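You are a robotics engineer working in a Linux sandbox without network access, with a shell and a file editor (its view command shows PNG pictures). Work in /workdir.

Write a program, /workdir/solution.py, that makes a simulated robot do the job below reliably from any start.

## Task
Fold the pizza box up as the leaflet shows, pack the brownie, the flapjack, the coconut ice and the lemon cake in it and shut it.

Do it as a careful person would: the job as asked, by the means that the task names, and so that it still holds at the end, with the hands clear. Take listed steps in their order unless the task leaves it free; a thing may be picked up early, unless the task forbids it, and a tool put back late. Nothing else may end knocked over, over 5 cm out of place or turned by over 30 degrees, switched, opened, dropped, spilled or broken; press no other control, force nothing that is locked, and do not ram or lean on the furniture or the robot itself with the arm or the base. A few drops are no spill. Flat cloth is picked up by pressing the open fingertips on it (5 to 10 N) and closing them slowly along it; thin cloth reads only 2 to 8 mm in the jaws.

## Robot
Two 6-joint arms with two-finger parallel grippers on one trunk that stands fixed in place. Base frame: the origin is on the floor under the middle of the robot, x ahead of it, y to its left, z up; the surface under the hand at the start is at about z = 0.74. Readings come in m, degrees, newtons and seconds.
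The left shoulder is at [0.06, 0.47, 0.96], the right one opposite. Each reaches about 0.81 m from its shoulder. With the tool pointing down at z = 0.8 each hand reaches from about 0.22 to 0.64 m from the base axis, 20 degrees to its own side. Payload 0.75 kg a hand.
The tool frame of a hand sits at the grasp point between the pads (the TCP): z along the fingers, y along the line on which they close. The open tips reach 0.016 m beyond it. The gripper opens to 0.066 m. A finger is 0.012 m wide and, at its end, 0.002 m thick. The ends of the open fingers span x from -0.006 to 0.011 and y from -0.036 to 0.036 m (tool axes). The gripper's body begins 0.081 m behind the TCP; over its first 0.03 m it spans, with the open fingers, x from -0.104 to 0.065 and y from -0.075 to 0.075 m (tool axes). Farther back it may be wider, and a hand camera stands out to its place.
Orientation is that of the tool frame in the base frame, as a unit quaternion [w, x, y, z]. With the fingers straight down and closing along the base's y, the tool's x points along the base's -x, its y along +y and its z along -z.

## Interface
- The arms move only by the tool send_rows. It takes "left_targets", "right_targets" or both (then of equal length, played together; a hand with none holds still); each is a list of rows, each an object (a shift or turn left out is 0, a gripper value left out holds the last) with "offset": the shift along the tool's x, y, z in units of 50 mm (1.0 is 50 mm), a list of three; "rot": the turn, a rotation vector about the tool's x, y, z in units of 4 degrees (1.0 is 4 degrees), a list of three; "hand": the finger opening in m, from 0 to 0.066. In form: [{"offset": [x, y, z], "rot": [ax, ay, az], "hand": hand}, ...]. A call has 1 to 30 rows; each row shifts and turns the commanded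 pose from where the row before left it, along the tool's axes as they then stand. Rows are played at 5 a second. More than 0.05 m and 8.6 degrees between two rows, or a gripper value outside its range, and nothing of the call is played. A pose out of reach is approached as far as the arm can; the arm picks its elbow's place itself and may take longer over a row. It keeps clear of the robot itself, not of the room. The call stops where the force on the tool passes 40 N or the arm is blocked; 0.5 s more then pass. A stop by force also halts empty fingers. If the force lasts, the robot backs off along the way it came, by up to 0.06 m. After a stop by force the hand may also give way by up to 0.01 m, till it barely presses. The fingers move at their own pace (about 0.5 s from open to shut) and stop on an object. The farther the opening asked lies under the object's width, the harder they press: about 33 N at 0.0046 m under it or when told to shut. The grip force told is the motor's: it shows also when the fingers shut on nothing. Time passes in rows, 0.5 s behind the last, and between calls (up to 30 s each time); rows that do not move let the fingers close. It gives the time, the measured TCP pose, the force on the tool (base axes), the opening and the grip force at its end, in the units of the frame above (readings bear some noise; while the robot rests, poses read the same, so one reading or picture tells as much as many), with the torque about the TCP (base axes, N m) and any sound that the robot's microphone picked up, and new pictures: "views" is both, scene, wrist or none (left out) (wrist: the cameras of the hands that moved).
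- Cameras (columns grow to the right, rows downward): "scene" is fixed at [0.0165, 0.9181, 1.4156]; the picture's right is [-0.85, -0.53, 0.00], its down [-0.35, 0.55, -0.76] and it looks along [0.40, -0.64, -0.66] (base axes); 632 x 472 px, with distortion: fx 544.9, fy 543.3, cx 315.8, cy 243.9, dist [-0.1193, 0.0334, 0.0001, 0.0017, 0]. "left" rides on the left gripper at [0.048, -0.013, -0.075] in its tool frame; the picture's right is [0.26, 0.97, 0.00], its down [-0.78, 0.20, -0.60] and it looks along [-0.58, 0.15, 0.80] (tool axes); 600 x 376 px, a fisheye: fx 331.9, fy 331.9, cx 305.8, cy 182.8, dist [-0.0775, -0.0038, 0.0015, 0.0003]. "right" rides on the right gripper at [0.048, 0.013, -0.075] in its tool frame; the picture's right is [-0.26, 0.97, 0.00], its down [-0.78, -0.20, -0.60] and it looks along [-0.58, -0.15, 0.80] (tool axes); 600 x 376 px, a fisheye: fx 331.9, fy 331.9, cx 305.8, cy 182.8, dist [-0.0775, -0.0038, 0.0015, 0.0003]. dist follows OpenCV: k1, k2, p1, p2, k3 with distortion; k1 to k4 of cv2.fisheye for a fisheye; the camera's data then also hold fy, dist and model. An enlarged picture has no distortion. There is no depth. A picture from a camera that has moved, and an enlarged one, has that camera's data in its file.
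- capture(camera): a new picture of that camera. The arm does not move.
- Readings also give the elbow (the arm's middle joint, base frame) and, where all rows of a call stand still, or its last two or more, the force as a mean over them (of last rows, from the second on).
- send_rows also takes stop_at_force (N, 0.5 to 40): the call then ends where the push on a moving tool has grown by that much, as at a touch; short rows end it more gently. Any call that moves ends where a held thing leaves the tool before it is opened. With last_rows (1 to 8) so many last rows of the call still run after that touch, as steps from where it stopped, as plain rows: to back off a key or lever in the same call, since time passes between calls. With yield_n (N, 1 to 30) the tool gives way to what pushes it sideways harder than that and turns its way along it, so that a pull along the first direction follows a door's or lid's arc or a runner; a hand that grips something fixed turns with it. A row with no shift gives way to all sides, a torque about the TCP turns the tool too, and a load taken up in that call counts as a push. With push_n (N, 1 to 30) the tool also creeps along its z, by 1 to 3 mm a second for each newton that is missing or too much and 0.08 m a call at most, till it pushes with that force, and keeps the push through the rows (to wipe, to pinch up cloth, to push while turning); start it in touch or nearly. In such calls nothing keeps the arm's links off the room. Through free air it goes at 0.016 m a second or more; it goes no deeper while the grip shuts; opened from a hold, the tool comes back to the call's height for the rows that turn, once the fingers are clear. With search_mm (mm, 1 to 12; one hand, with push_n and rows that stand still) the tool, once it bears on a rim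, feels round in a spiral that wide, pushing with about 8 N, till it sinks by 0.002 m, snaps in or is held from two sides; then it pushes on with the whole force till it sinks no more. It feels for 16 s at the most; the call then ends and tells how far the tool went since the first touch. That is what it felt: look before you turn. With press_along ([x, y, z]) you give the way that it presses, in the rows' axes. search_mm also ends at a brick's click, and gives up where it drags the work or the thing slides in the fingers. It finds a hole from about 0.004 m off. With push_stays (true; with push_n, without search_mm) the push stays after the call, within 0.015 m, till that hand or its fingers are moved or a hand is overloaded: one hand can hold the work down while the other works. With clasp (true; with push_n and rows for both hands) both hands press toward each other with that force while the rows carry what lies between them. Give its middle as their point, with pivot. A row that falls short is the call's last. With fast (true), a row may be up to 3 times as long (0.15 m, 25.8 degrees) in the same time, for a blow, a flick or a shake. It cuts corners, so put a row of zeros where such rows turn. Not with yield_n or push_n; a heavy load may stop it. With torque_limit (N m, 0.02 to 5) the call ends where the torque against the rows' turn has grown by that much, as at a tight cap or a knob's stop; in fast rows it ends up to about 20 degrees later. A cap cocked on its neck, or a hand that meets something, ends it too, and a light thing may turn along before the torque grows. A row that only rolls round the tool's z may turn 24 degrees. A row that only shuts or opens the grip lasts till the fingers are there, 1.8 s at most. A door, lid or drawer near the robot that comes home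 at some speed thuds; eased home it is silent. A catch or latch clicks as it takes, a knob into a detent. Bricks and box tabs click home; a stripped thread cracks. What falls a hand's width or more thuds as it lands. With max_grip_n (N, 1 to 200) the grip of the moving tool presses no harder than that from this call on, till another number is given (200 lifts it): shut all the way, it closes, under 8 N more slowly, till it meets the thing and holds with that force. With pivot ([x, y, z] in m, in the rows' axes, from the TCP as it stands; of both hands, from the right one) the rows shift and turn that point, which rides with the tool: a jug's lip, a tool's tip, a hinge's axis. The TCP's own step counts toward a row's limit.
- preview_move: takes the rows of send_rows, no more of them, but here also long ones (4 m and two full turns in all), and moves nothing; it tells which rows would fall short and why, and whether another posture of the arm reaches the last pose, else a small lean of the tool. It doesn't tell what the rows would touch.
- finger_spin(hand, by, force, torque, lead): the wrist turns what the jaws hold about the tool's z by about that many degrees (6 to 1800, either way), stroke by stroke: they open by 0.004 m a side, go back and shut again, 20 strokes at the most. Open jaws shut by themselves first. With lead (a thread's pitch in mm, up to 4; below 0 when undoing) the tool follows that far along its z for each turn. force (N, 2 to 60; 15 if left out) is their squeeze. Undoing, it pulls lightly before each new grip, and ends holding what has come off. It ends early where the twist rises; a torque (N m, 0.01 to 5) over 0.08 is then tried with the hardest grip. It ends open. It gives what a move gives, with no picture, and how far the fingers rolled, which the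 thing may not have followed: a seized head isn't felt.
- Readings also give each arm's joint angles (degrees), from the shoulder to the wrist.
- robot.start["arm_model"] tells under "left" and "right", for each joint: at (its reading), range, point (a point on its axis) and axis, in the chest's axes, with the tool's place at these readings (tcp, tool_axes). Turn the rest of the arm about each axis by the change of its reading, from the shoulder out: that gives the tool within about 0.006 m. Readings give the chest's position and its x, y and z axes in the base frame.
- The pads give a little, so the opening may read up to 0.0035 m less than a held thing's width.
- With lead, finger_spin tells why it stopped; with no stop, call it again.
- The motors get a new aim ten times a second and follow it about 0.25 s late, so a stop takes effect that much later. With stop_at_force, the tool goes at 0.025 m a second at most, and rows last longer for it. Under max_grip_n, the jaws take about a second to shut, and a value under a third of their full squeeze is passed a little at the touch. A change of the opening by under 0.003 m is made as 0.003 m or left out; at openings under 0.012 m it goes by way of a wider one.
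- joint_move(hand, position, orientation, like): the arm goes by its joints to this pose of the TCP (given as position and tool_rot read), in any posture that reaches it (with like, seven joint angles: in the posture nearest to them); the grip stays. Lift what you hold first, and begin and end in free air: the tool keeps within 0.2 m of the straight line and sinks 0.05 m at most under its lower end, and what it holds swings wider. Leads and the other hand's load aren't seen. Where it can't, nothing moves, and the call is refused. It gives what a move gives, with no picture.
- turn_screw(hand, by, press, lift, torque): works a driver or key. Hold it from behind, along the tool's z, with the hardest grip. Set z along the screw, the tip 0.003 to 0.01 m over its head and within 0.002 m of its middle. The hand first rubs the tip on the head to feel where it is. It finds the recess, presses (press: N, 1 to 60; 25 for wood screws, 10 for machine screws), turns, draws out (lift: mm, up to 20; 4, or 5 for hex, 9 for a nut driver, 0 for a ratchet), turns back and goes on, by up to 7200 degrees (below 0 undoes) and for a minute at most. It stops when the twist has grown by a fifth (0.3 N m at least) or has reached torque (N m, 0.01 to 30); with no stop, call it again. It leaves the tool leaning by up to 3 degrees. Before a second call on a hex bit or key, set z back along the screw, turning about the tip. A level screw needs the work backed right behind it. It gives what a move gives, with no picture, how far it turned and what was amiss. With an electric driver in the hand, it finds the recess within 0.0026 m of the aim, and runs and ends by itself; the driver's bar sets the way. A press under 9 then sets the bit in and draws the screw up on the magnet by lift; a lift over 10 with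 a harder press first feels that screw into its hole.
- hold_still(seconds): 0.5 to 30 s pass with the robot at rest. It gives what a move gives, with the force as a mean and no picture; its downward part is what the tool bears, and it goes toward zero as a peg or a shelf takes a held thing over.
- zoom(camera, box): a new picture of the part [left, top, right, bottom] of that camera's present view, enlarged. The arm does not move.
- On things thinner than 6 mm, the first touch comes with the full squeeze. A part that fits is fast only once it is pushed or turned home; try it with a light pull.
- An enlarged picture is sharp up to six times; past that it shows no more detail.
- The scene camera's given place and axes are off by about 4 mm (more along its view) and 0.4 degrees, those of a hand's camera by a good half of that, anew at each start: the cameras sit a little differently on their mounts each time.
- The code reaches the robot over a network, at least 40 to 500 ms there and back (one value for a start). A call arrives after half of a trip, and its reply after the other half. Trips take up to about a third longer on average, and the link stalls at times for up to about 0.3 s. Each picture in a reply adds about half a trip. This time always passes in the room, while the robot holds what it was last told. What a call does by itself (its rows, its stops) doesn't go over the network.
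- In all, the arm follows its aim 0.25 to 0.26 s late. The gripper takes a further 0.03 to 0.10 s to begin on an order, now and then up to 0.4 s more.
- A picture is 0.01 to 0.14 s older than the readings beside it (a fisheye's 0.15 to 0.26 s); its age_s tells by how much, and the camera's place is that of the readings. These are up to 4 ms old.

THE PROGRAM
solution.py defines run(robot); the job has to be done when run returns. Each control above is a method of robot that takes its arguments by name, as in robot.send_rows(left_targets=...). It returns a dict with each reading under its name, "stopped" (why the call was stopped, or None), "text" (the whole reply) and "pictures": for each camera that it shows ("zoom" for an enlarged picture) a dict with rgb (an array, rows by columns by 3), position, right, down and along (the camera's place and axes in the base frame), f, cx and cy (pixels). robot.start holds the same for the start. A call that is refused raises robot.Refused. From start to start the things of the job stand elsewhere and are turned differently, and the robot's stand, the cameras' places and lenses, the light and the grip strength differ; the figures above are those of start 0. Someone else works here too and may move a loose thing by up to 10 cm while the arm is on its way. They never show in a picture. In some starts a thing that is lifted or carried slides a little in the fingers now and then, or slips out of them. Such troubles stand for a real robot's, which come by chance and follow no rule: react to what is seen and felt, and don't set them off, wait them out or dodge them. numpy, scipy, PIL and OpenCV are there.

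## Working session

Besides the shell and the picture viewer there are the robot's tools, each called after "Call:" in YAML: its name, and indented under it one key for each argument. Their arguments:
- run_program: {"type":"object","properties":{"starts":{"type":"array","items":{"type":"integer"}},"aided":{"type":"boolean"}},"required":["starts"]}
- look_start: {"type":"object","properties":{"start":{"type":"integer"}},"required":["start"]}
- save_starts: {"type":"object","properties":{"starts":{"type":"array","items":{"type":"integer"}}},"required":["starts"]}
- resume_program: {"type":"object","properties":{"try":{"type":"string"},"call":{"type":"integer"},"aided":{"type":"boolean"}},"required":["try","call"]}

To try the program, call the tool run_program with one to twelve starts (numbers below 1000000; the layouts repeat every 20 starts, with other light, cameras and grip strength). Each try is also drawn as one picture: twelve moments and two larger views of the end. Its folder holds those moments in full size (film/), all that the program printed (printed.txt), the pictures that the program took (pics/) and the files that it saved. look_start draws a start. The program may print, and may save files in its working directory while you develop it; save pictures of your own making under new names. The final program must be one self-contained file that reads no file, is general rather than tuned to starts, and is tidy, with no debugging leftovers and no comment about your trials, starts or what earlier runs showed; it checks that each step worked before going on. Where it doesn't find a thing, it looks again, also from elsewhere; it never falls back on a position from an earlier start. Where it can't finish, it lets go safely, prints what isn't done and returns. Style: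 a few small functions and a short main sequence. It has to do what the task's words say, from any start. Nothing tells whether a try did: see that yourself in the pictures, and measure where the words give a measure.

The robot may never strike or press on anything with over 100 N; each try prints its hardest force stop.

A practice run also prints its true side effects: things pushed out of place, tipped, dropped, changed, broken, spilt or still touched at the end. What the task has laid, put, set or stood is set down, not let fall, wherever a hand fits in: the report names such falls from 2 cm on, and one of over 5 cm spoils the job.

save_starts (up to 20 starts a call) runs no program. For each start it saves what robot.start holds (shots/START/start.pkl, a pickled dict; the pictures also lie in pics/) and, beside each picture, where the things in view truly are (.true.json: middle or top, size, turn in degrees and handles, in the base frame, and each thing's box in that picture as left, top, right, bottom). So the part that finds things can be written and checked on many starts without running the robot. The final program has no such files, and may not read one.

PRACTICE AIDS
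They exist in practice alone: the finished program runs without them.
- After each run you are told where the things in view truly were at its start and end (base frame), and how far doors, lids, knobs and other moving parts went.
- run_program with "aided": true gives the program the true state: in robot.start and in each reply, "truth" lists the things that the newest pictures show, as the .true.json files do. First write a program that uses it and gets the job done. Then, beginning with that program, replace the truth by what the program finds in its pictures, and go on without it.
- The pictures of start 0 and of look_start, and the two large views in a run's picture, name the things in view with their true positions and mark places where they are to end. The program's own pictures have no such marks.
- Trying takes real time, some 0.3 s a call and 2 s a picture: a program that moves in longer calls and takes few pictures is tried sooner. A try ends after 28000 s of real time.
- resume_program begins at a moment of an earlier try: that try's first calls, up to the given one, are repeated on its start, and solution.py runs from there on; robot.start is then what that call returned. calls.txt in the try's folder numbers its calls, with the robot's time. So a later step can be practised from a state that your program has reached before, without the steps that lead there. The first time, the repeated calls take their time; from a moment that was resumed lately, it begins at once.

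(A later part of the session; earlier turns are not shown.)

Call:
run_program:
  starts: [242,325,331,130,118,337,319,341,343,346,347,352]
  aided: true

```text
start 242: the program ran to its end; ended at 1902 s after 1030 calls; force stops 1, the hardest at 43 N; side effects: none; picture: runs/089_start242/film.png
truly, at the start (base frame, m): pizza box middle [0.401, 0.159, 0.742], turned -8.0 degrees; brownie middle [0.351, -0.092, 0.759], turned 58.0 degrees; pizza box inside top [0.401, 0.161, 0.743], turned -8.0 degrees; flapjack middle [0.306, -0.165, 0.759], turned 60.0 degrees; coconut ice middle [0.436, -0.144, 0.759], turned 62.0 degrees; lemon cake middle [0.391, -0.218, 0.759], turned 59.0 degrees; pizza box left side middle [0.29, 0.174, 0.742], turned to -0.0 degrees (shut 90.0, open 0.0); pizza box left front ear middle [0.274, 0.058, 0.742], turned to 0.0 degrees (shut 90.0, open 0.0); pizza box front wall middle [0.386, 0.043, 0.742], turned to -0.0 degrees (shut 90.0, open 0.0); pizza box wall top middle [0.382, 0.014, 0.742], turned to -0.0 degrees (shut 90.0, open 0.0); square cake slab middle [0.371, -0.155, 0.744], turned 58.0 degrees; pizza box inner wall middle [0.378, -0.014, 0.742], turned to 0.0 degrees (shut 90.0, open 0.0); pizza box left back ear middle [0.306, 0.29, 0.742], turned to 0.0 degrees (shut 90.0, open 0.0); pizza box back wall middle [0.417, 0.276, 0.742], turned to 0.0 degrees (shut 90.0, open 0.0); pizza box right side middle [0.512, 0.144, 0.742], turned to 0.0 degrees (shut 90.0, open 0.0); pizza box right front ear middle [0.497, 0.028, 0.742], turned to 0.0 degrees (shut 90.0, open 0.0)
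truly, at the end (base frame, m): pizza box middle [0.308, 0.058, 0.741], turned 0.0 degrees; pizza box inside top [0.308, 0.06, 0.743], turned 0.0 degrees; square cake slab middle [0.371, -0.155, 0.744], turned 58.0 degrees; feeding bottle middle [0.44, -0.68, 0.793], turned -90.0 degrees; pizza box back wall middle [0.308, 0.151, 0.767], turned to 87.7 degrees (shut 90.0, open 0.0); pizza box wall top middle [0.309, -0.03, 0.793], turned to 76.2 degrees (shut 90.0, open 0.0); pizza box lid middle [0.308, 0.065, 0.789], turned to 94.5 degrees (shut 90.0, open 0.0); pizza box front wall middle [0.309, -0.034, 0.767], turned to 89.7 degrees (shut 90.0, open 0.0); pizza box inner wall middle [0.309, -0.027, 0.769], turned to 103.9 degrees (shut 90.0, open 0.0); feeding bottle middle [0.44, -0.77, 0.793], turned -110.0 degrees; pizza box left lid wing middle [0.227, 0.062, 0.769], turned to 92.9 degrees (shut 90.0, open 0.0); pizza box left side middle [0.221, 0.058, 0.767], turned to 89.7 degrees (shut 90.0, open 0.0)
truly, parts that move: pizza box left side turns from 90 (shut) to 0 (open) degrees: -0 at the start, -0 to 135.6 on the way, 89.7 at the end; pizza box left front ear turns from 90 (shut) to 0 (open) degrees: 0 at the start, -5.1 to 140.2 on the way, 89.6 at the end; pizza box front wall turns from 90 (shut) to 0 (open) degrees: -0 at the start, -1 to 93.9 on the way, 89.7 at the end; pizza box wall top turns from 90 (shut) to 0 (open) degrees: -0 at the start, -0.3 to 80.1 on the way, 76.2 at the end; pizza box inner wall turns from 90 (shut) to 0 (open) degrees: 0 at the start, 0 to 144.8 on the way, 103.9 at the end; pizza box left back ear turns from 90 (shut) to 0 (open) degrees: 0 at the start, -2.4 to 163.2 on the way, 89.9 at the end; pizza box back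 wall turns from 90 (shut) to 0 (open) degrees: 0 at the start, -1.4 to 90.7 on the way, 87.7 at the end; pizza box right side turns from 90 (shut) to 0 (open) degrees: 0 at the start, 0 to 136.9 on the way, 89.7 at the end

start 325: the program ran to its end; ended at 1505 s after 985 calls; force stops 1, the hardest at 42 N; side effects: none; picture: runs/089_start325/film.png
truly, at the start (base frame, m): pizza box middle [0.361, 0.29, 0.741], turned -7.0 degrees; brownie middle [0.432, -0.156, 0.759], turned -169.0 degrees; pizza box inside top [0.362, 0.291, 0.743], turned -7.0 degrees; flapjack middle [0.516, -0.14, 0.759], turned -168.0 degrees; coconut ice middle [0.412, -0.058, 0.759], turned -165.0 degrees; lemon cake middle [0.497, -0.041, 0.759], turned -169.0 degrees; square cake slab middle [0.464, -0.099, 0.744], turned -169.0 degrees; pizza box front wall middle [0.348, 0.173, 0.741], turned to -0.0 degrees (shut 90.0, open 0.0); pizza box wall top middle [0.344, 0.145, 0.741], turned to -0.0 degrees (shut 90.0, open 0.0); pizza box inner wall middle [0.341, 0.116, 0.741], turned to 0.0 degrees (shut 90.0, open 0.0); pizza box left front ear middle [0.236, 0.186, 0.741], turned to -0.0 degrees (shut 90.0, open 0.0); pizza box left side middle [0.25, 0.303, 0.741], turned to 0.0 degrees (shut 90.0, open 0.0); pizza box right front ear middle [0.459, 0.16, 0.741], turned to -0.0 degrees (shut 90.0, open 0.0); pizza box right side middle [0.473, 0.276, 0.741], turned to 0.0 degrees (shut 90.0, open 0.0); pizza box back wall middle [0.375, 0.406, 0.741], turned to -0.0 degrees (shut 90.0, open 0.0); pizza box left back ear middle [0.264, 0.419, 0.741], turned to 0.0 degrees (shut 90.0, open 0.0)
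truly, at the end (base frame, m): pizza box middle [0.29, 0.072, 0.741], turned 8.0 degrees; feeding bottle middle [0.49, -0.58, 0.793], turned -90.0 degrees; pizza box back wall middle [0.277, 0.164, 0.767], turned to 87.7 degrees (shut 90.0, open 0.0); feeding bottle middle [0.49, -0.67, 0.793], turned -110.0 degrees; pizza box lid middle [0.289, 0.079, 0.789], turned to 94.5 degrees (shut 90.0, open 0.0); square cake slab middle [0.464, -0.099, 0.744], turned -169.0 degrees; pizza box right lid wing middle [0.37, 0.088, 0.769], turned to 91.1 degrees (shut 90.0, open 0.0); pizza box right side middle [0.376, 0.084, 0.767], turned to 89.6 degrees (shut 90.0, open 0.0); pizza box wall top middle [0.302, -0.015, 0.793], turned to 75.5 degrees (shut 90.0, open 0.0); pizza box front wall middle [0.302, -0.019, 0.767], turned to 89.7 degrees (shut 90.0, open 0.0); pizza box left side middle [0.204, 0.061, 0.767], turned to 89.6 degrees (shut 90.0, open 0.0); feeding bottle middle [0.49, -0.76, 0.793], turned -70.0 degrees; pizza box inner wall middle [0.301, -0.012, 0.769], turned to 103.5 degrees (shut 90.0, open 0.0); leaflet middle [0.681, 0.377, 0.873], turned -96.0 degrees
truly, parts that move: pizza box front wall turns from 90 (shut) to 0 (open) degrees: -0 at the start, -1.8 to 92.2 on the way, 89.7 at the end; pizza box wall top turns from 90 (shut) to 0 (open) degrees: -0 at the start, -0.3 to 79.8 on the way, 75.5 at the end; pizza box inner wall turns from 90 (shut) to 0 (open) degrees: 0 at the start, -0.1 to 149.7 on the way, 103.5 at the end; pizza box left front ear turns from 90 (shut) to 0 (open) degrees: -0 at the start, -19.8 to 141 on the way, 89.6 at the end; pizza box left side turns from 90 (shut) to 0 (open) degrees: 0 at the start, 0 to 143.5 on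 the way, 89.6 at the end; pizza box right front ear turns from 90 (shut) to 0 (open) degrees: -0 at the start, -5 to 139.6 on the way, 89.6 at the end; pizza box right side turns from 90 (shut) to 0 (open) degrees: 0 at the start, 0 to 137 on the way, 89.6 at the end; pizza box back wall turns from 90 (shut) to 0 (open) degrees: -0 at the start, -0.6 to 90.7 on the way, 87.7 at the end

start 331: the program ran to its end; ended at 2152 s after 1219 calls; force stops 1, the hardest at 40 N; side effects: none; picture: runs/089_start331/film.png
truly, at the start (base frame, m): pizza box middle [0.268, 0.173, 0.741], turned 6.0 degrees; brownie middle [0.41, -0.233, 0.759], turned -35.0 degrees; pizza box inside top [0.268, 0.174, 0.743], turned 6.0 degrees; flapjack middle [0.34, -0.184, 0.759], turned -34.0 degrees; coconut ice middle [0.353, -0.315, 0.759], turned -31.0 degrees; lemon cake middle [0.283, -0.266, 0.759], turned -35.0 degrees; pizza box right front ear middle [0.391, 0.067, 0.741], turned to -0.0 degrees (shut 90.0, open 0.0); pizza box front wall middle [0.279, 0.056, 0.741], turned to -0.0 degrees (shut 90.0, open 0.0); pizza box wall top middle [0.282, 0.027, 0.741], turned to -0.0 degrees (shut 90.0, open 0.0); pizza box inner wall middle [0.285, -0.001, 0.741], turned to -0.0 degrees (shut 90.0, open 0.0); pizza box right side middle [0.38, 0.184, 0.741], turned to 0.0 degrees (shut 90.0, open 0.0); square cake slab middle [0.347, -0.25, 0.744], turned -35.0 degrees; pizza box left front ear middle [0.168, 0.045, 0.741], turned to -0.0 degrees (shut 90.0, open 0.0); pizza box left side middle [0.156, 0.162, 0.741], turned to 0.0 degrees (shut 90.0, open 0.0); leaflet middle [0.645, 0.146, 0.873], turned -86.0 degrees; pizza box right back ear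 middle [0.368, 0.3, 0.741], turned to 0.0 degrees (shut 90.0, open 0.0)
truly, at the end (base frame, m): pizza box middle [0.367, 0.099, 0.741], turned 0.0 degrees; brownie middle [0.401, 0.098, 0.754], turned -89.0 degrees; pizza box inside top [0.367, 0.1, 0.743], turned 0.0 degrees; flapjack middle [0.4, 0.152, 0.754], turned -90.0 degrees; coconut ice middle [0.333, 0.096, 0.754], turned -92.0 degrees; lemon cake middle [0.336, 0.153, 0.754], turned -92.0 degrees; pizza box lid flap middle [0.368, 0.298, 0.946], turned to 62.2 degrees (shut 90.0, open 0.0); pizza box left lid wing middle [0.289, 0.253, 0.865], turned to 98.2 degrees (shut 90.0, open 0.0); pizza box lid middle [0.368, 0.269, 0.852], turned to 19.5 degrees (shut 90.0, open 0.0); square cake slab middle [0.346, -0.262, 0.744], turned -33.0 degrees; pizza box right lid wing middle [0.455, 0.253, 0.864], turned to 74.7 degrees (shut 90.0, open 0.0); pizza box left back ear middle [0.309, 0.183, 0.768], turned to 97.8 degrees (shut 90.0, open 0.0); pizza box back wall middle [0.368, 0.209, 0.759], turned to 42.5 degrees (shut 90.0, open 0.0); pizza box right back ear middle [0.426, 0.183, 0.768], turned to 98.2 degrees (shut 90.0, open 0.0); feeding bottle middle [0.44, -0.73, 0.793], turned -90.0 degrees; pizza box left side middle [0.28, 0.099, 0.767], turned to 88.6 degrees (shut 90.0, open 0.0)
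truly, parts that move: pizza box right front ear turns from 90 (shut) to 0 (open) degrees: -0 at the start, -7.4 to 140.8 on the way, 89.6 at the end; pizza box front wall turns from 90 (shut) to 0 (open) degrees: -0 at the start, -1.3 to 90.9 on the way, 89.7 at the end; pizza box wall top turns from 90 (shut) to 0 (open) degrees: -0 at the start, -0.3 to 79.9 on the way, 74.6 at the end; pizza box inner wall turns from 90 (shut) to 0 (open) degrees: -0 at the start, -0.9 to 147.9 on the way, 104.3 at the end; pizza box right side turns from 90 (shut) to 0 (open) degrees: 0 at the start, 0 to 138.2 on the way, 88.5 at the end; pizza box left front ear turns from 90 (shut) to 0 (open) degrees: -0 at the start, -4.2 to 140.9 on the way, 89.6 at the end; pizza box left side turns from 90 (shut) to 0 (open) degrees: 0 at the start, 0 to 136.5 on the way, 88.6 at the end; pizza box right back ear turns from 90 (shut) to 0 (open) degrees: 0 at the start, -7.4 to 163.8 on the way, 98.2 at the end

start 130: the program ran to its end; ended at 1589 s after 1052 calls; force stops 0; side effects: none; picture: runs/089_start130/film.png
truly, at the start (base frame, m): pizza box middle [0.377, 0.116, 0.741], turned 21.0 degrees; brownie middle [0.372, -0.147, 0.759], turned 108.0 degrees; pizza box inside top [0.377, 0.118, 0.743], turned 21.0 degrees; flapjack middle [0.4, -0.229, 0.759], turned 110.0 degrees; coconut ice middle [0.467, -0.115, 0.759], turned 112.0 degrees; lemon cake middle [0.494, -0.197, 0.759], turned 109.0 degrees; pizza box left side middle [0.273, 0.076, 0.741], turned to 0.0 degrees (shut 90.0, open 0.0); pizza box left front ear middle [0.315, -0.034, 0.741], turned to -0.0 degrees (shut 90.0, open 0.0); pizza box left back ear middle [0.23, 0.185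, 0.741], turned to 0.0 degrees (shut 90.0, open 0.0); square cake slab middle [0.433, -0.172, 0.744], turned 108.0 degrees; pizza box front wall middle [0.42, 0.007, 0.741], turned to -0.0 degrees (shut 90.0, open 0.0); pizza box back wall middle [0.335, 0.226, 0.741], turned to -0.0 degrees (shut 90.0, open 0.0); pizza box wall top middle [0.43, -0.02, 0.741], turned to -0.0 degrees (shut 90.0, open 0.0); pizza box inner wall middle [0.44, -0.046, 0.741], turned to 0.0 degrees (shut 90.0, open 0.0); pizza box right side middle [0.482, 0.157, 0.741], turned to 0.0 degrees (shut 90.0, open 0.0); pizza box left lid wing middle [0.198, 0.296, 0.741], turned to 0.0 degrees (shut 90.0, open 0.0)
truly, at the end (base frame, m): pizza box middle [0.316, 0.037, 0.741], turned -1.0 degrees; brownie middle [0.348, 0.06, 0.754], turned 90.0 degrees; pizza box inside top [0.316, 0.038, 0.743], turned -1.0 degrees; flapjack middle [0.347, 0.008, 0.754], turned 90.0 degrees; feeding bottle middle [0.44, -0.68, 0.793], turned -90.0 degrees; square cake slab middle [0.433, -0.172, 0.744], turned 108.0 degrees; pizza box back wall middle [0.317, 0.129, 0.767], turned to 87.6 degrees (shut 90.0, open 0.0); pizza box wall top middle [0.315, -0.052, 0.793], turned to 77.2 degrees (shut 90.0, open 0.0); pizza box front wall middle [0.315, -0.055, 0.767], turned to 89.6 degrees (shut 90.0, open 0.0); pizza box inner wall middle [0.315, -0.048, 0.769], turned to 101.8 degrees (shut 90.0, open 0.0); pizza box lid flap middle [0.315, -0.044, 0.768], turned to 86.3 degrees (shut 90.0, open 0.0); pizza box right front ear middle [0.372, -0.053, 0.767], turned to 89.6 degrees (shut 90.0, open 0.0); feeding bottle middle [0.44, -0.77, 0.793], turned -110.0 degrees; pizza box lid middle [0.316, 0.044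, 0.791], turned to 93.5 degrees (shut 90.0, open 0.0)
truly, parts that move: pizza box left side turns from 90 (shut) to 0 (open) degrees: 0 at the start, 0 to 133.9 on the way, 89.4 at the end; pizza box left front ear turns from 90 (shut) to 0 (open) degrees: -0 at the start, -3.4 to 141.2 on the way, 89.6 at the end; pizza box left back ear turns from 90 (shut) to 0 (open) degrees: 0 at the start, -3 to 163.1 on the way, 89.9 at the end; pizza box front wall turns from 90 (shut) to 0 (open) degrees: -0 at the start, -2.8 to 92.1 on the way, 89.6 at the end; pizza box back wall turns from 90 (shut) to 0 (open) degrees: -0 at the start, -0.8 to 90.7 on the way, 87.6 at the end; pizza box wall top turns from 90 (shut) to 0 (open) degrees: -0 at the start, -0.3 to 80 on the way, 77.2 at the end; pizza box inner wall turns from 90 (shut) to 0 (open) degrees: 0 at the start, -0.1 to 148.4 on the way, 101.8 at the end; pizza box right side turns from 90 (shut) to 0 (open) degrees: 0 at the start, 0 to 136.6 on the way, 89.4 at the end

start 118: the program ran to its end; ended at 1828 s after 1079 calls; force stops 0; side effects: none; picture: runs/089_start118/film.png
truly, at the start (base frame, m): pizza box middle [0.392, 0.191, 0.741], turned 3.0 degrees; brownie middle [0.499, -0.299, 0.759], turned -117.0 degrees; pizza box inside top [0.391, 0.193, 0.743], turned 3.0 degrees; flapjack middle [0.537, -0.222, 0.759], turned -115.0 degrees; coconut ice middle [0.41, -0.255, 0.759], turned -113.0 degrees; lemon cake middle [0.448, -0.178, 0.759], turned -116.0 degrees; square cake slab middle [0.473, -0.238, 0.744], turned -116.0 degrees; pizza box left front ear middle [0.285, 0.069, 0.741], turned to -0.0 degrees (shut 90.0, open 0.0); pizza box wall top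 middle [0.398, 0.045, 0.741], turned to -0.0 degrees (shut 90.0, open 0.0); pizza box front wall middle [0.397, 0.074, 0.741], turned to -0.0 degrees (shut 90.0, open 0.0); pizza box inner wall middle [0.399, 0.017, 0.741], turned to 0.0 degrees (shut 90.0, open 0.0); pizza box left side middle [0.28, 0.186, 0.741], turned to 0.0 degrees (shut 90.0, open 0.0); pizza box right front ear middle [0.509, 0.079, 0.741], turned to -0.0 degrees (shut 90.0, open 0.0); pizza box left back ear middle [0.274, 0.303, 0.741], turned to 0.0 degrees (shut 90.0, open 0.0); pizza box right side middle [0.504, 0.196, 0.741], turned to 0.0 degrees (shut 90.0, open 0.0); pizza box back wall middle [0.386, 0.308, 0.741], turned to -0.0 degrees (shut 90.0, open 0.0)
truly, at the end (base frame, m): pizza box middle [0.358, 0.015, 0.741], turned 0.0 degrees; brownie middle [0.325, -0.017, 0.754], turned -180.0 degrees; pizza box inside top [0.359, 0.016, 0.743], turned 0.0 degrees; square cake slab middle [0.473, -0.238, 0.744], turned -116.0 degrees; pizza box wall top middle [0.358, -0.074, 0.793], turned to 74.7 degrees (shut 90.0, open 0.0); pizza box front wall middle [0.358, -0.077, 0.767], turned to 89.8 degrees (shut 90.0, open 0.0); pizza box inner wall middle [0.358, -0.071, 0.769], turned to 105.5 degrees (shut 90.0, open 0.0); pizza box left back ear middle [0.301, 0.103, 0.767], turned to 89.6 degrees (shut 90.0, open 0.0); pizza box back wall middle [0.359, 0.107, 0.767], turned to 87.7 degrees (shut 90.0, open 0.0); pizza box right back ear middle [0.417, 0.103, 0.767], turned to 89.9 degrees (shut 90.0, open 0.0); feeding bottle middle [0.54, -0.73, 0.793], turned -90.0 degrees
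truly, parts that move: pizza box left front ear turns from 90 (shut) to 0 (open) degrees: -0 at the start, -11.4 to 140.8 on the way, 89.6 at the end; pizza box wall top turns from 90 (shut) to 0 (open) degrees: -0 at the start, -0.2 to 80.6 on the way, 74.7 at the end; pizza box front wall turns from 90 (shut) to 0 (open) degrees: -0 at the start, -1.9 to 92.5 on the way, 89.8 at the end; pizza box inner wall turns from 90 (shut) to 0 (open) degrees: 0 at the start, -0.3 to 154.6 on the way, 105.5 at the end; pizza box left side turns from 90 (shut) to 0 (open) degrees: 0 at the start, 0 to 137.9 on the way, 89.6 at the end; pizza box right front ear turns from 90 (shut) to 0 (open) degrees: -0 at the start, -10.3 to 140.1 on the way, 89.6 at the end; pizza box left back ear turns from 90 (shut) to 0 (open) degrees: 0 at the start, -11.3 to 163.3 on the way, 89.6 at the end; pizza box right side turns from 90 (shut) to 0 (open) degrees: 0 at the start, 0 to 139.6 on the way, 89.6 at the end

start 337: the program ran to its end; ended at 1658 s after 1117 calls; force stops 3, the hardest at 43 N; side effects: none; picture: runs/089_start337/film.png
truly, at the start (base frame, m): pizza box middle [0.356, 0.141, 0.741], turned 31.0 degrees; brownie middle [0.446, -0.279, 0.759], turned -128.0 degrees; pizza box inside top [0.355, 0.142, 0.743], turned 31.0 degrees; flapjack middle [0.499, -0.211, 0.759], turned -127.0 degrees; coconut ice middle [0.367, -0.218, 0.759], turned -125.0 degrees; lemon cake middle [0.42, -0.15, 0.759], turned -128.0 degrees; square cake slab middle [0.433, -0.214, 0.744], turned -128.0 degrees; pizza box left side middle [0.259, 0.083, 0.741], turned to 0.0 degrees (shut 90.0, open 0.0); pizza box left front ear middle [0.32, -0.018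, 0.741], turned to -0.0 degrees (shut 90.0, open 0.0); pizza box front wall middle [0.416, 0.04, 0.741], turned to -0.0 degrees (shut 90.0, open 0.0); pizza box wall top middle [0.43, 0.015, 0.741], turned to -0.0 degrees (shut 90.0, open 0.0); pizza box left back ear middle [0.2, 0.183, 0.741], turned to 0.0 degrees (shut 90.0, open 0.0); pizza box inner wall middle [0.445, -0.009, 0.741], turned to -0.0 degrees (shut 90.0, open 0.0); pizza box back wall middle [0.296, 0.241, 0.741], turned to -0.0 degrees (shut 90.0, open 0.0); pizza box right side middle [0.452, 0.198, 0.741], turned to 0.0 degrees (shut 90.0, open 0.0); pizza box right front ear middle [0.512, 0.097, 0.741], turned to -0.0 degrees (shut 90.0, open 0.0)
truly, at the end (base frame, m): pizza box middle [0.315, 0.041, 0.741], turned -1.0 degrees; pizza box inside top [0.315, 0.043, 0.743], turned -1.0 degrees; square cake slab middle [0.433, -0.214, 0.744], turned -128.0 degrees; feeding bottle middle [0.44, -0.68, 0.793], turned -90.0 degrees; pizza box back wall middle [0.316, 0.134, 0.767], turned to 87.7 degrees (shut 90.0, open 0.0); pizza box wall top middle [0.314, -0.047, 0.793], turned to 74.7 degrees (shut 90.0, open 0.0); pizza box front wall middle [0.314, -0.05, 0.767], turned to 89.7 degrees (shut 90.0, open 0.0); pizza box inner wall middle [0.314, -0.044, 0.769], turned to 105.1 degrees (shut 90.0, open 0.0); feeding bottle middle [0.44, -0.77, 0.793], turned -110.0 degrees; pizza box lid middle [0.315, 0.048, 0.789], turned to 94.5 degrees (shut 90.0, open 0.0); pizza box left lid wing middle [0.233, 0.047, 0.769], turned to 90.6 degrees (shut 90.0, open 0.0)
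truly, parts that move: pizza box left side turns from 90 (shut) to 0 (open) degrees: 0 at the start, 0 to 134.7 on the way, 89.6 at the end; pizza box left front ear turns from 90 (shut) to 0 (open) degrees: -0 at the start, -3.7 to 141.5 on the way, 89.6 at the end; pizza box front wall turns from 90 (shut) to 0 (open) degrees: -0 at the start, -2.4 to 92.7 on the way, 89.7 at the end; pizza box wall top turns from 90 (shut) to 0 (open) degrees: -0 at the start, -0.2 to 80.6 on the way, 74.7 at the end; pizza box left back ear turns from 90 (shut) to 0 (open) degrees: 0 at the start, -1.4 to 162.9 on the way, 90.1 at the end; pizza box inner wall turns from 90 (shut) to 0 (open) degrees: -0 at the start, -0.4 to 154.8 on the way, 105.1 at the end; pizza box back wall turns from 90 (shut) to 0 (open) degrees: -0 at the start, -0.6 to 90.7 on the way, 87.7 at the end; pizza box right side turns from 90 (shut) to 0 (open) degrees: 0 at the start, 0 to 135 on the way, 89.6 at the end

start 319: the program ran to its end; ended at 1757 s after 1117 calls; force stops 0; side effects: none; picture: runs/089_start319/film.png
truly, at the start (base frame, m): pizza box middle [0.308, 0.185, 0.741], turned 0.0 degrees; brownie middle [0.427, -0.08, 0.759], turned 60.0 degrees; pizza box inside top [0.308, 0.187, 0.743], turned 0.0 degrees; flapjack middle [0.385, -0.155, 0.759], turned 62.0 degrees; coconut ice middle [0.514, -0.129, 0.759], turned 64.0 degrees; lemon cake middle [0.472, -0.204, 0.759], turned 61.0 degrees; square cake slab middle [0.45, -0.142, 0.744], turned 61.0 degrees; pizza box front wall middle [0.308, 0.068, 0.741], turned to -0.0 degrees (shut 90.0, open 0.0); pizza box wall top middle [0.308, 0.039, 0.741], turned to -0.0 degrees (shut 90.0, open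 0.0); pizza box right side middle [0.42, 0.185, 0.741], turned to 0.0 degrees (shut 90.0, open 0.0); pizza box right front ear middle [0.42, 0.068, 0.741], turned to -0.0 degrees (shut 90.0, open 0.0); pizza box inner wall middle [0.308, 0.01, 0.741], turned to 0.0 degrees (shut 90.0, open 0.0); pizza box left side middle [0.196, 0.185, 0.741], turned to 0.0 degrees (shut 90.0, open 0.0); pizza box left front ear middle [0.196, 0.067, 0.741], turned to -0.0 degrees (shut 90.0, open 0.0); pizza box back wall middle [0.308, 0.302, 0.741], turned to -0.0 degrees (shut 90.0, open 0.0); pizza box right back ear middle [0.42, 0.302, 0.741], turned to 0.0 degrees (shut 90.0, open 0.0)
truly, at the end (base frame, m): pizza box middle [0.328, 0.06, 0.741], turned -31.0 degrees; pizza box inside top [0.329, 0.061, 0.743], turned -31.0 degrees; lemon cake middle [0.342, 0.017, 0.754], turned 149.0 degrees; feeding bottle middle [0.44, -0.68, 0.793], turned -90.0 degrees; square cake slab middle [0.45, -0.142, 0.744], turned 61.0 degrees; pizza box back wall middle [0.376, 0.139, 0.767], turned to 87.7 degrees (shut 90.0, open 0.0); pizza box left lid wing middle [0.262, 0.106, 0.77], turned to 93.5 degrees (shut 90.0, open 0.0); pizza box left side middle [0.254, 0.105, 0.767], turned to 89.5 degrees (shut 90.0, open 0.0); pizza box right front ear middle [0.331, -0.045, 0.767], turned to 89.6 degrees (shut 90.0, open 0.0); pizza box lid middle [0.332, 0.066, 0.79], turned to 94.2 degrees (shut 90.0, open 0.0); pizza box wall top middle [0.282, -0.016, 0.793], turned to 75.7 degrees (shut 90.0, open 0.0); pizza box right back ear middle [0.424, 0.105, 0.767], turned to 89.8 degrees (shut 90.0, open 0.0); feeding bottle middle [0.44, -0.77, 0.793], turned -110.0 degrees; pizza box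 front wall middle [0.281, -0.018, 0.767], turned to 89.7 degrees (shut 90.0, open 0.0); pizza box inner wall middle [0.284, -0.013, 0.769], turned to 104.6 degrees (shut 90.0, open 0.0)
truly, parts that move: pizza box front wall turns from 90 (shut) to 0 (open) degrees: -0 at the start, -1 to 92.2 on the way, 89.7 at the end; pizza box wall top turns from 90 (shut) to 0 (open) degrees: -0 at the start, -0.5 to 79.9 on the way, 75.7 at the end; pizza box right side turns from 90 (shut) to 0 (open) degrees: 0 at the start, 0 to 135.6 on the way, 89.6 at the end; pizza box right front ear turns from 90 (shut) to 0 (open) degrees: -0 at the start, -1.9 to 140.5 on the way, 89.6 at the end; pizza box inner wall turns from 90 (shut) to 0 (open) degrees: 0 at the start, -0.2 to 146.8 on the way, 104.6 at the end; pizza box left side turns from 90 (shut) to 0 (open) degrees: 0 at the start, 0 to 137 on the way, 89.5 at the end; pizza box left front ear turns from 90 (shut) to 0 (open) degrees: -0 at the start, -5.1 to 141.6 on the way, 89.6 at the end; pizza box back wall turns from 90 (shut) to 0 (open) degrees: -0 at the start, -1 to 90.7 on the way, 87.7 at the end

start 341: the program ran to its end; ended at 1687 s after 1038 calls; force stops 0; side effects: none; picture: runs/089_start341/film.png
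truly, at the start (base frame, m): pizza box middle [0.352, 0.281, 0.741], turned -17.0 degrees; brownie middle [0.522, -0.01, 0.759], turned 0.0 degrees; pizza box inside top [0.353, 0.283, 0.743], turned -17.0 degrees; flapjack middle [0.436, -0.011, 0.759], turned 2.0 degrees; coconut ice middle [0.523, -0.11, 0.759], turned 4.0 degrees; lemon cake middle [0.437, -0.111, 0.759], turned 1.0 degrees; pizza box right side middle [0.46, 0.249, 0.741], turned to 0.0 degrees (shut 90.0, open 0.0); pizza box back wall middle [0.386, 0.394, 0.741], turned to -0.0 degrees (shut 90.0, open 0.0); pizza box front wall middle [0.318, 0.169, 0.741], turned to -0.0 degrees (shut 90.0, open 0.0); pizza box right back ear middle [0.493, 0.361, 0.741], turned to 0.0 degrees (shut 90.0, open 0.0); pizza box right front ear middle [0.426, 0.137, 0.741], turned to -0.0 degrees (shut 90.0, open 0.0); pizza box left side middle [0.245, 0.313, 0.741], turned to 0.0 degrees (shut 90.0, open 0.0); pizza box wall top middle [0.31, 0.141, 0.741], turned to -0.0 degrees (shut 90.0, open 0.0); pizza box inner wall middle [0.302, 0.114, 0.741], turned to 0.0 degrees (shut 90.0, open 0.0); pizza box left back ear middle [0.278, 0.425, 0.741], turned to 0.0 degrees (shut 90.0, open 0.0); pizza box left front ear middle [0.211, 0.201, 0.741], turned to -0.0 degrees (shut 90.0, open 0.0)
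truly, at the end (base frame, m): pizza box middle [0.285, 0.105, 0.741], turned 8.0 degrees; feeding bottle middle [0.44, -0.58, 0.793], turned -90.0 degrees; pizza box back wall middle [0.273, 0.196, 0.767], turned to 87.7 degrees (shut 90.0, open 0.0); feeding bottle middle [0.44, -0.67, 0.793], turned -110.0 degrees; pizza box lid middle [0.284, 0.111, 0.79], turned to 94.2 degrees (shut 90.0, open 0.0); pizza box right side middle [0.371, 0.116, 0.767], turned to 89.6 degrees (shut 90.0, open 0.0); pizza box left lid wing middle [0.203, 0.097, 0.769], turned to 88.1 degrees (shut 90.0, open 0.0); pizza box left side middle [0.2, 0.093, 0.767], turned to 89.6 degrees (shut 90.0, open 0.0); feeding bottle middle [0.44, -0.76, 0.793], turned -70.0 degrees
truly, parts that move: pizza box right side turns from 90 (shut) to 0 (open) degrees: 0 at the start, 0 to 140.1 on the way, 89.6 at the end; pizza box back wall turns from 90 (shut) to 0 (open) degrees: -0 at the start, -0.6 to 90.7 on the way, 87.7 at the end; pizza box front wall turns from 90 (shut) to 0 (open) degrees: -0 at the start, -1.6 to 90.6 on the way, 89.7 at the end; pizza box right back ear turns from 90 (shut) to 0 (open) degrees: 0 at the start, -11.3 to 164.2 on the way, 89.8 at the end; pizza box right front ear turns from 90 (shut) to 0 (open) degrees: -0 at the start, -11.3 to 140.1 on the way, 89.6 at the end; pizza box left side turns from 90 (shut) to 0 (open) degrees: 0 at the start, 0 to 135.8 on the way, 89.6 at the end; pizza box wall top turns from 90 (shut) to 0 (open) degrees: -0 at the start, -0.2 to 79.9 on the way, 75.4 at the end; pizza box inner wall turns from 90 (shut) to 0 (open) degrees: 0 at the start, -0.3 to 148 on the way, 103.7 at the end

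start 343: the program ran to its end; ended at 1829 s after 961 calls; force stops 0; side effects: none; picture: runs/089_start343/film.png
truly, at the start (base frame, m): pizza box middle [0.483, 0.297, 0.741], turned 21.0 degrees; brownie middle [0.426, -0.059, 0.759], turned 72.0 degrees; pizza box inside top [0.482, 0.298, 0.743], turned 21.0 degrees; flapjack middle [0.399, -0.14, 0.759], turned 73.0 degrees; coconut ice middle [0.521, -0.089, 0.759], turned 76.0 degrees; lemon cake middle [0.495, -0.171, 0.759], turned 72.0 degrees; pizza box left side middle [0.378, 0.257, 0.741], turned to 0.0 degrees (shut 90.0, open 0.0); pizza box left front ear middle [0.419, 0.147, 0.741], turned to -0.0 degrees (shut 90.0, open 0.0); square cake slab middle [0.46, -0.115, 0.744], turned 72.0 degrees; pizza box front wall middle [0.524, 0.187, 0.741], turned to -0.0 degrees (shut 90.0, open 0.0); pizza box wall top middle [0.534, 0.16, 0.741], turned to -0.0 degrees (shut 90.0, open 0.0); pizza box inner wall middle [0.544, 0.133, 0.741], turned to 0.0 degrees (shut 90.0, open 0.0); pizza box left back ear middle [0.337, 0.367, 0.741], turned to 0.0 degrees (shut 90.0, open 0.0); pizza box back wall middle [0.442, 0.407, 0.741], turned to -0.0 degrees (shut 90.0, open 0.0); pizza box right side middle [0.588, 0.336, 0.741], turned to 0.0 degrees (shut 90.0, open 0.0); pizza box right front ear middle [0.629, 0.226, 0.741], turned to -0.0 degrees (shut 90.0, open 0.0)
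truly, at the end (base frame, m): pizza box middle [0.347, 0.12, 0.741], turned -1.0 degrees; pizza box back wall middle [0.349, 0.213, 0.767], turned to 87.7 degrees (shut 90.0, open 0.0); feeding bottle middle [0.54, -0.58, 0.793], turned -90.0 degrees; pizza box lid middle [0.347, 0.127, 0.79], turned to 94.2 degrees (shut 90.0, open 0.0); pizza box left side middle [0.26, 0.122, 0.767], turned to 89.6 degrees (shut 90.0, open 0.0); feeding bottle middle [0.54, -0.67, 0.793], turned -110.0 degrees; square cake slab middle [0.46, -0.115, 0.744], turned 72.0 degrees; pizza box right side middle [0.434, 0.118, 0.767], turned to 89.6 degrees (shut 90.0, open 0.0); pizza box wall top middle [0.345, 0.032, 0.793], turned to 76.5 degrees (shut 90.0, open 0.0)
truly, parts that move: pizza box left side turns from 90 (shut) to 0 (open) degrees: 0 at the start, 0 to 136.7 on the way, 89.6 at the end; pizza box left front ear turns from 90 (shut) to 0 (open) degrees: -0 at the start, -4.2 to 142.6 on the way, 89.6 at the end; pizza box front wall turns from 90 (shut) to 0 (open) degrees: -0 at the start, -1.2 to 94.9 on the way, 89.6 at the end; pizza box wall top turns from 90 (shut) to 0 (open) degrees: -0 at the start, -0.5 to 80.3 on the way, 76.5 at the end; pizza box inner wall turns from 90 (shut) to 0 (open) degrees: 0 at the start, -0.2 to 148.1 on the way, 102.5 at the end; pizza box left back ear turns from 90 (shut) to 0 (open) degrees: 0 at the start, -4.2 to 162.9 on the way, 89.7 at the end; pizza box back wall turns from 90 (shut) to 0 (open) degrees: -0 at the start, -1.4 to 90.7 on the way, 87.7 at the end; pizza box right side turns from 90 (shut) to 0 (open) degrees: 0 at the start, 0 to 134.4 on the way, 89.6 at the end

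start 346: the program ran to its end; ended at 1719 s after 1009 calls; force stops 0; side effects: none; picture: runs/089_start346/film.png
truly, at the start (base frame, m): pizza box middle [0.29, 0.121, 0.741], turned -19.0 degrees; brownie middle [0.414, -0.094, 0.759], turned 24.0 degrees; pizza box inside top [0.29, 0.122, 0.743], turned -19.0 degrees; flapjack middle [0.336, -0.13, 0.759], turned 26.0 degrees; coconut ice middle [0.456, -0.185, 0.759], turned 28.0 degrees; lemon cake middle [0.378, -0.221, 0.759], turned 25.0 degrees; pizza box right side middle [0.396, 0.085, 0.741], turned to 0.0 degrees (shut 90.0, open 0.0); pizza box right front ear middle [0.358, -0.026, 0.741], turned to -0.0 degrees (shut 90.0, open 0.0); pizza box front wall middle [0.252, 0.01, 0.741], turned to -0.0 degrees (shut 90.0, open 0.0); pizza box right back ear middle [0.433, 0.196, 0.741], turned to 0.0 degrees (shut 90.0, open 0.0); pizza box back wall middle [0.327, 0.232, 0.741], turned to -0.0 degrees (shut 90.0, open 0.0); pizza box wall top middle [0.243, -0.018, 0.741], turned to -0.0 degrees (shut 90.0, open 0.0); pizza box inner wall middle [0.234, -0.045, 0.741], turned to 0.0 degrees (shut 90.0, open 0.0); pizza box left side middle [0.183, 0.156, 0.741], turned to 0.0 degrees (shut 90.0, open 0.0); pizza box left front ear middle [0.146, 0.045, 0.741], turned to -0.0 degrees (shut 90.0, open 0.0); pizza box left back ear middle [0.221, 0.267, 0.741], turned to 0.0 degrees (shut 90.0, open 0.0)
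truly, at the end (base frame, m): pizza box middle [0.307, 0.058, 0.741], turned 0.0 degrees; square cake slab middle [0.396, -0.157, 0.744], turned 25.0 degrees; feeding bottle middle [0.44, -0.68, 0.793], turned -90.0 degrees; pizza box back wall middle [0.307, 0.15, 0.767], turned to 87.7 degrees (shut 90.0, open 0.0); pizza box lid middle [0.307, 0.065, 0.789], turned to 94.3 degrees (shut 90.0, open 0.0); pizza box wall top middle [0.306, -0.031, 0.793], turned to 77.0 degrees (shut 90.0, open 0.0); pizza box front wall middle [0.306, -0.034, 0.767], turned to 89.6 degrees (shut 90.0, open 0.0); feeding bottle middle [0.44, -0.77, 0.793], turned -110.0 degrees; pizza box inner wall middle [0.306, -0.027, 0.769], turned to 102.0 degrees (shut 90.0, open 0.0); pizza box left lid wing middle [0.226, 0.062, 0.769], turned to 92.1 degrees (shut 90.0, open 0.0); pizza box left side middle [0.22, 0.058, 0.767], turned to 89.6 degrees (shut 90.0, open 0.0)
truly, parts that move: pizza box right side turns from 90 (shut) to 0 (open) degrees: 0 at the start, 0 to 138.8 on the way, 89.6 at the end; pizza box right front ear turns from 90 (shut) to 0 (open) degrees: -0 at the start, -8.7 to 140.5 on the way, 89.6 at the end; pizza box front wall turns from 90 (shut) to 0 (open) degrees: -0 at the start, -1.5 to 92.5 on the way, 89.6 at the end; pizza box right back ear turns from 90 (shut) to 0 (open) degrees: 0 at the start, -8.7 to 163.4 on the way, 89.9 at the end; pizza box back wall turns from 90 (shut) to 0 (open) degrees: -0 at the start, -0.7 to 90.7 on the way, 87.7 at the end; pizza box wall top turns from 90 (shut) to 0 (open) degrees: -0 at the start, -0.2 to 80.8 on the way, 77 at the end; pizza box inner wall turns from 90 (shut) to 0 (open) degrees: 0 at the start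, -0.2 to 146.4 on the way, 102 at the end; pizza box left side turns from 90 (shut) to 0 (open) degrees: 0 at the start, 0 to 132.2 on the way, 89.6 at the end

start 347: the program ran to its end; ended at 1906 s after 1052 calls; force stops 0; side effects: none; picture: runs/089_start347/film.png
truly, at the start (base frame, m): pizza box middle [0.321, 0.216, 0.741], turned 16.0 degrees; brownie middle [0.452, -0.176, 0.759], turned 170.0 degrees; pizza box inside top [0.321, 0.218, 0.743], turned 16.0 degrees; flapjack middle [0.537, -0.19, 0.759], turned 172.0 degrees; coconut ice middle [0.468, -0.077, 0.759], turned 174.0 degrees; lemon cake middle [0.553, -0.091, 0.759], turned 171.0 degrees; square cake slab middle [0.503, -0.134, 0.744], turned 171.0 degrees; pizza box inner wall middle [0.37, 0.049, 0.741], turned to 0.0 degrees (shut 90.0, open 0.0); pizza box wall top middle [0.362, 0.076, 0.741], turned to -0.0 degrees (shut 90.0, open 0.0); pizza box left front ear middle [0.247, 0.072, 0.741], turned to -0.0 degrees (shut 90.0, open 0.0); pizza box front wall middle [0.354, 0.104, 0.741], turned to -0.0 degrees (shut 90.0, open 0.0); pizza box left side middle [0.214, 0.185, 0.741], turned to 0.0 degrees (shut 90.0, open 0.0); pizza box right side middle [0.429, 0.248, 0.741], turned to 0.0 degrees (shut 90.0, open 0.0); pizza box right front ear middle [0.462, 0.135, 0.741], turned to -0.0 degrees (shut 90.0, open 0.0); pizza box back wall middle [0.289, 0.329, 0.741], turned to -0.0 degrees (shut 90.0, open 0.0); pizza box left back ear middle [0.181, 0.297, 0.741], turned to 0.0 degrees (shut 90.0, open 0.0)
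truly, at the end (base frame, m): pizza box middle [0.316, 0.064, 0.741], turned -8.0 degrees; brownie middle [0.344, 0.036, 0.754], turned 82.0 degrees; pizza box inside top [0.316, 0.066, 0.743], turned -8.0 degrees; pizza box left back ear middle [0.27, 0.16, 0.767], turned to 89.5 degrees (shut 90.0, open 0.0); pizza box back wall middle [0.328, 0.156, 0.767], turned to 87.6 degrees (shut 90.0, open 0.0); feeding bottle middle [0.44, -0.68, 0.793], turned -90.0 degrees; pizza box right back ear middle [0.385, 0.144, 0.767], turned to 89.9 degrees (shut 90.0, open 0.0); leaflet middle [0.601, 0.313, 0.873], turned -93.0 degrees; pizza box lid middle [0.316, 0.071, 0.79], turned to 93.8 degrees (shut 90.0, open 0.0); square cake slab middle [0.503, -0.134, 0.744], turned 171.0 degrees; pizza box wall top middle [0.304, -0.024, 0.793], turned to 76.1 degrees (shut 90.0, open 0.0); pizza box left lid wing middle [0.237, 0.079, 0.77], turned to 97.0 degrees (shut 90.0, open 0.0); pizza box left side middle [0.23, 0.076, 0.767], turned to 89.5 degrees (shut 90.0, open 0.0); pizza box front wall middle [0.303, -0.027, 0.767], turned to 89.6 degrees (shut 90.0, open 0.0); pizza box inner wall middle [0.304, -0.02, 0.769], turned to 102.8 degrees (shut 90.0, open 0.0); feeding bottle middle [0.44, -0.77, 0.793], turned -110.0 degrees
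truly, parts that move: pizza box inner wall turns from 90 (shut) to 0 (open) degrees: 0 at the start, -0.2 to 148.1 on the way, 102.8 at the end; pizza box wall top turns from 90 (shut) to 0 (open) degrees: -0 at the start, -0.2 to 80.1 on the way, 76.1 at the end; pizza box left front ear turns from 90 (shut) to 0 (open) degrees: -0 at the start, -7.8 to 141.3 on the way, 89.6 at the end; pizza box front wall turns from 90 (shut) to 0 (open) degrees: -0 at the start, -2.4 to 93.2 on the way, 89.6 at the end; pizza box left side turns from 90 (shut) to 0 (open) degrees: 0 at the start, 0 to 138.4 on the way, 89.5 at the end; pizza box right side turns from 90 (shut) to 0 (open) degrees: 0 at the start, 0 to 140.1 on the way, 89.5 at the end; pizza box right front ear turns from 90 (shut) to 0 (open) degrees: -0 at the start, -11.6 to 141.9 on the way, 89.6 at the end; pizza box back wall turns from 90 (shut) to 0 (open) degrees: -0 at the start, -0.7 to 90.7 on the way, 87.6 at the end

start 352: the program ran to its end; ended at 1686 s after 1107 calls; force stops 1, the hardest at 42 N; side effects: none; picture: runs/089_start352/film.png
truly, at the start (base frame, m): pizza box middle [0.294, 0.282, 0.741], turned 30.0 degrees; brownie middle [0.269, -0.095, 0.759], turned 129.0 degrees; pizza box inside top [0.293, 0.284, 0.743], turned 30.0 degrees; flapjack middle [0.324, -0.161, 0.759], turned 131.0 degrees; coconut ice middle [0.346, -0.031, 0.759], turned 133.0 degrees; lemon cake middle [0.401, -0.097, 0.759], turned 130.0 degrees; pizza box front wall middle [0.353, 0.181, 0.741], turned to -0.0 degrees (shut 90.0, open 0.0); pizza box wall top middle [0.367, 0.156, 0.741], turned to -0.0 degrees (shut 90.0, open 0.0); pizza box inner wall middle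 [0.382, 0.131, 0.741], turned to -0.0 degrees (shut 90.0, open 0.0); pizza box right front ear middle [0.45, 0.237, 0.741], turned to -0.0 degrees (shut 90.0, open 0.0); pizza box right side middle [0.391, 0.338, 0.741], turned to -0.0 degrees (shut 90.0, open 0.0); pizza box left front ear middle [0.256, 0.124, 0.741], turned to -0.0 degrees (shut 90.0, open 0.0); square cake slab middle [0.335, -0.096, 0.744], turned 130.0 degrees; pizza box left side middle [0.197, 0.226, 0.741], turned to 0.0 degrees (shut 90.0, open 0.0); pizza box back wall middle [0.235, 0.383, 0.741], turned to -0.0 degrees (shut 90.0, open 0.0); pizza box right back ear middle [0.332, 0.439, 0.741], turned to 0.0 degrees (shut 90.0, open 0.0)
truly, at the end (base frame, m): pizza box middle [0.327, 0.127, 0.741], turned 6.0 degrees; feeding bottle middle [0.44, -0.58, 0.793], turned -90.0 degrees; pizza box back wall middle [0.317, 0.219, 0.767], turned to 87.7 degrees (shut 90.0, open 0.0); feeding bottle middle [0.44, -0.67, 0.793], turned -110.0 degrees; pizza box lid middle [0.327, 0.134, 0.789], turned to 94.5 degrees (shut 90.0, open 0.0); square cake slab middle [0.335, -0.096, 0.744], turned 130.0 degrees; pizza box left lid wing middle [0.247, 0.122, 0.769], turned to 93.7 degrees (shut 90.0, open 0.0); pizza box left side middle [0.241, 0.117, 0.767], turned to 89.8 degrees (shut 90.0, open 0.0); pizza box right lid wing middle [0.408, 0.14, 0.769], turned to 91.4 degrees (shut 90.0, open 0.0); pizza box right side middle [0.413, 0.136, 0.767], turned to 89.6 degrees (shut 90.0, open 0.0); feeding bottle middle [0.44, -0.76, 0.793], turned -70.0 degrees; leaflet middle [0.674, 0.336, 0.873], turned -83.0 degrees; pizza box wall top middle [0.337, 0.039, 0.793], turned to 74.6 degrees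 (shut 90.0, open 0.0)
truly, parts that move: pizza box front wall turns from 90 (shut) to 0 (open) degrees: -0 at the start, -0.9 to 93.1 on the way, 89.8 at the end; pizza box wall top turns from 90 (shut) to 0 (open) degrees: -0 at the start, -0.3 to 80.4 on the way, 74.6 at the end; pizza box inner wall turns from 90 (shut) to 0 (open) degrees: -0 at the start, -0.3 to 154.7 on the way, 105.5 at the end; pizza box right front ear turns from 90 (shut) to 0 (open) degrees: -0 at the start, -9.3 to 141.8 on the way, 89.6 at the end; pizza box right side turns from 90 (shut) to 0 (open) degrees: -0 at the start, -0 to 139 on the way, 89.6 at the end; pizza box left front ear turns from 90 (shut) to 0 (open) degrees: -0 at the start, -6.8 to 141.7 on the way, 89.6 at the end; pizza box left side turns from 90 (shut) to 0 (open) degrees: 0 at the start, 0 to 136.3 on the way, 89.8 at the end; pizza box back wall turns from 90 (shut) to 0 (open) degrees: -0 at the start, -0.6 to 90.7 on the way, 87.7 at the end
```

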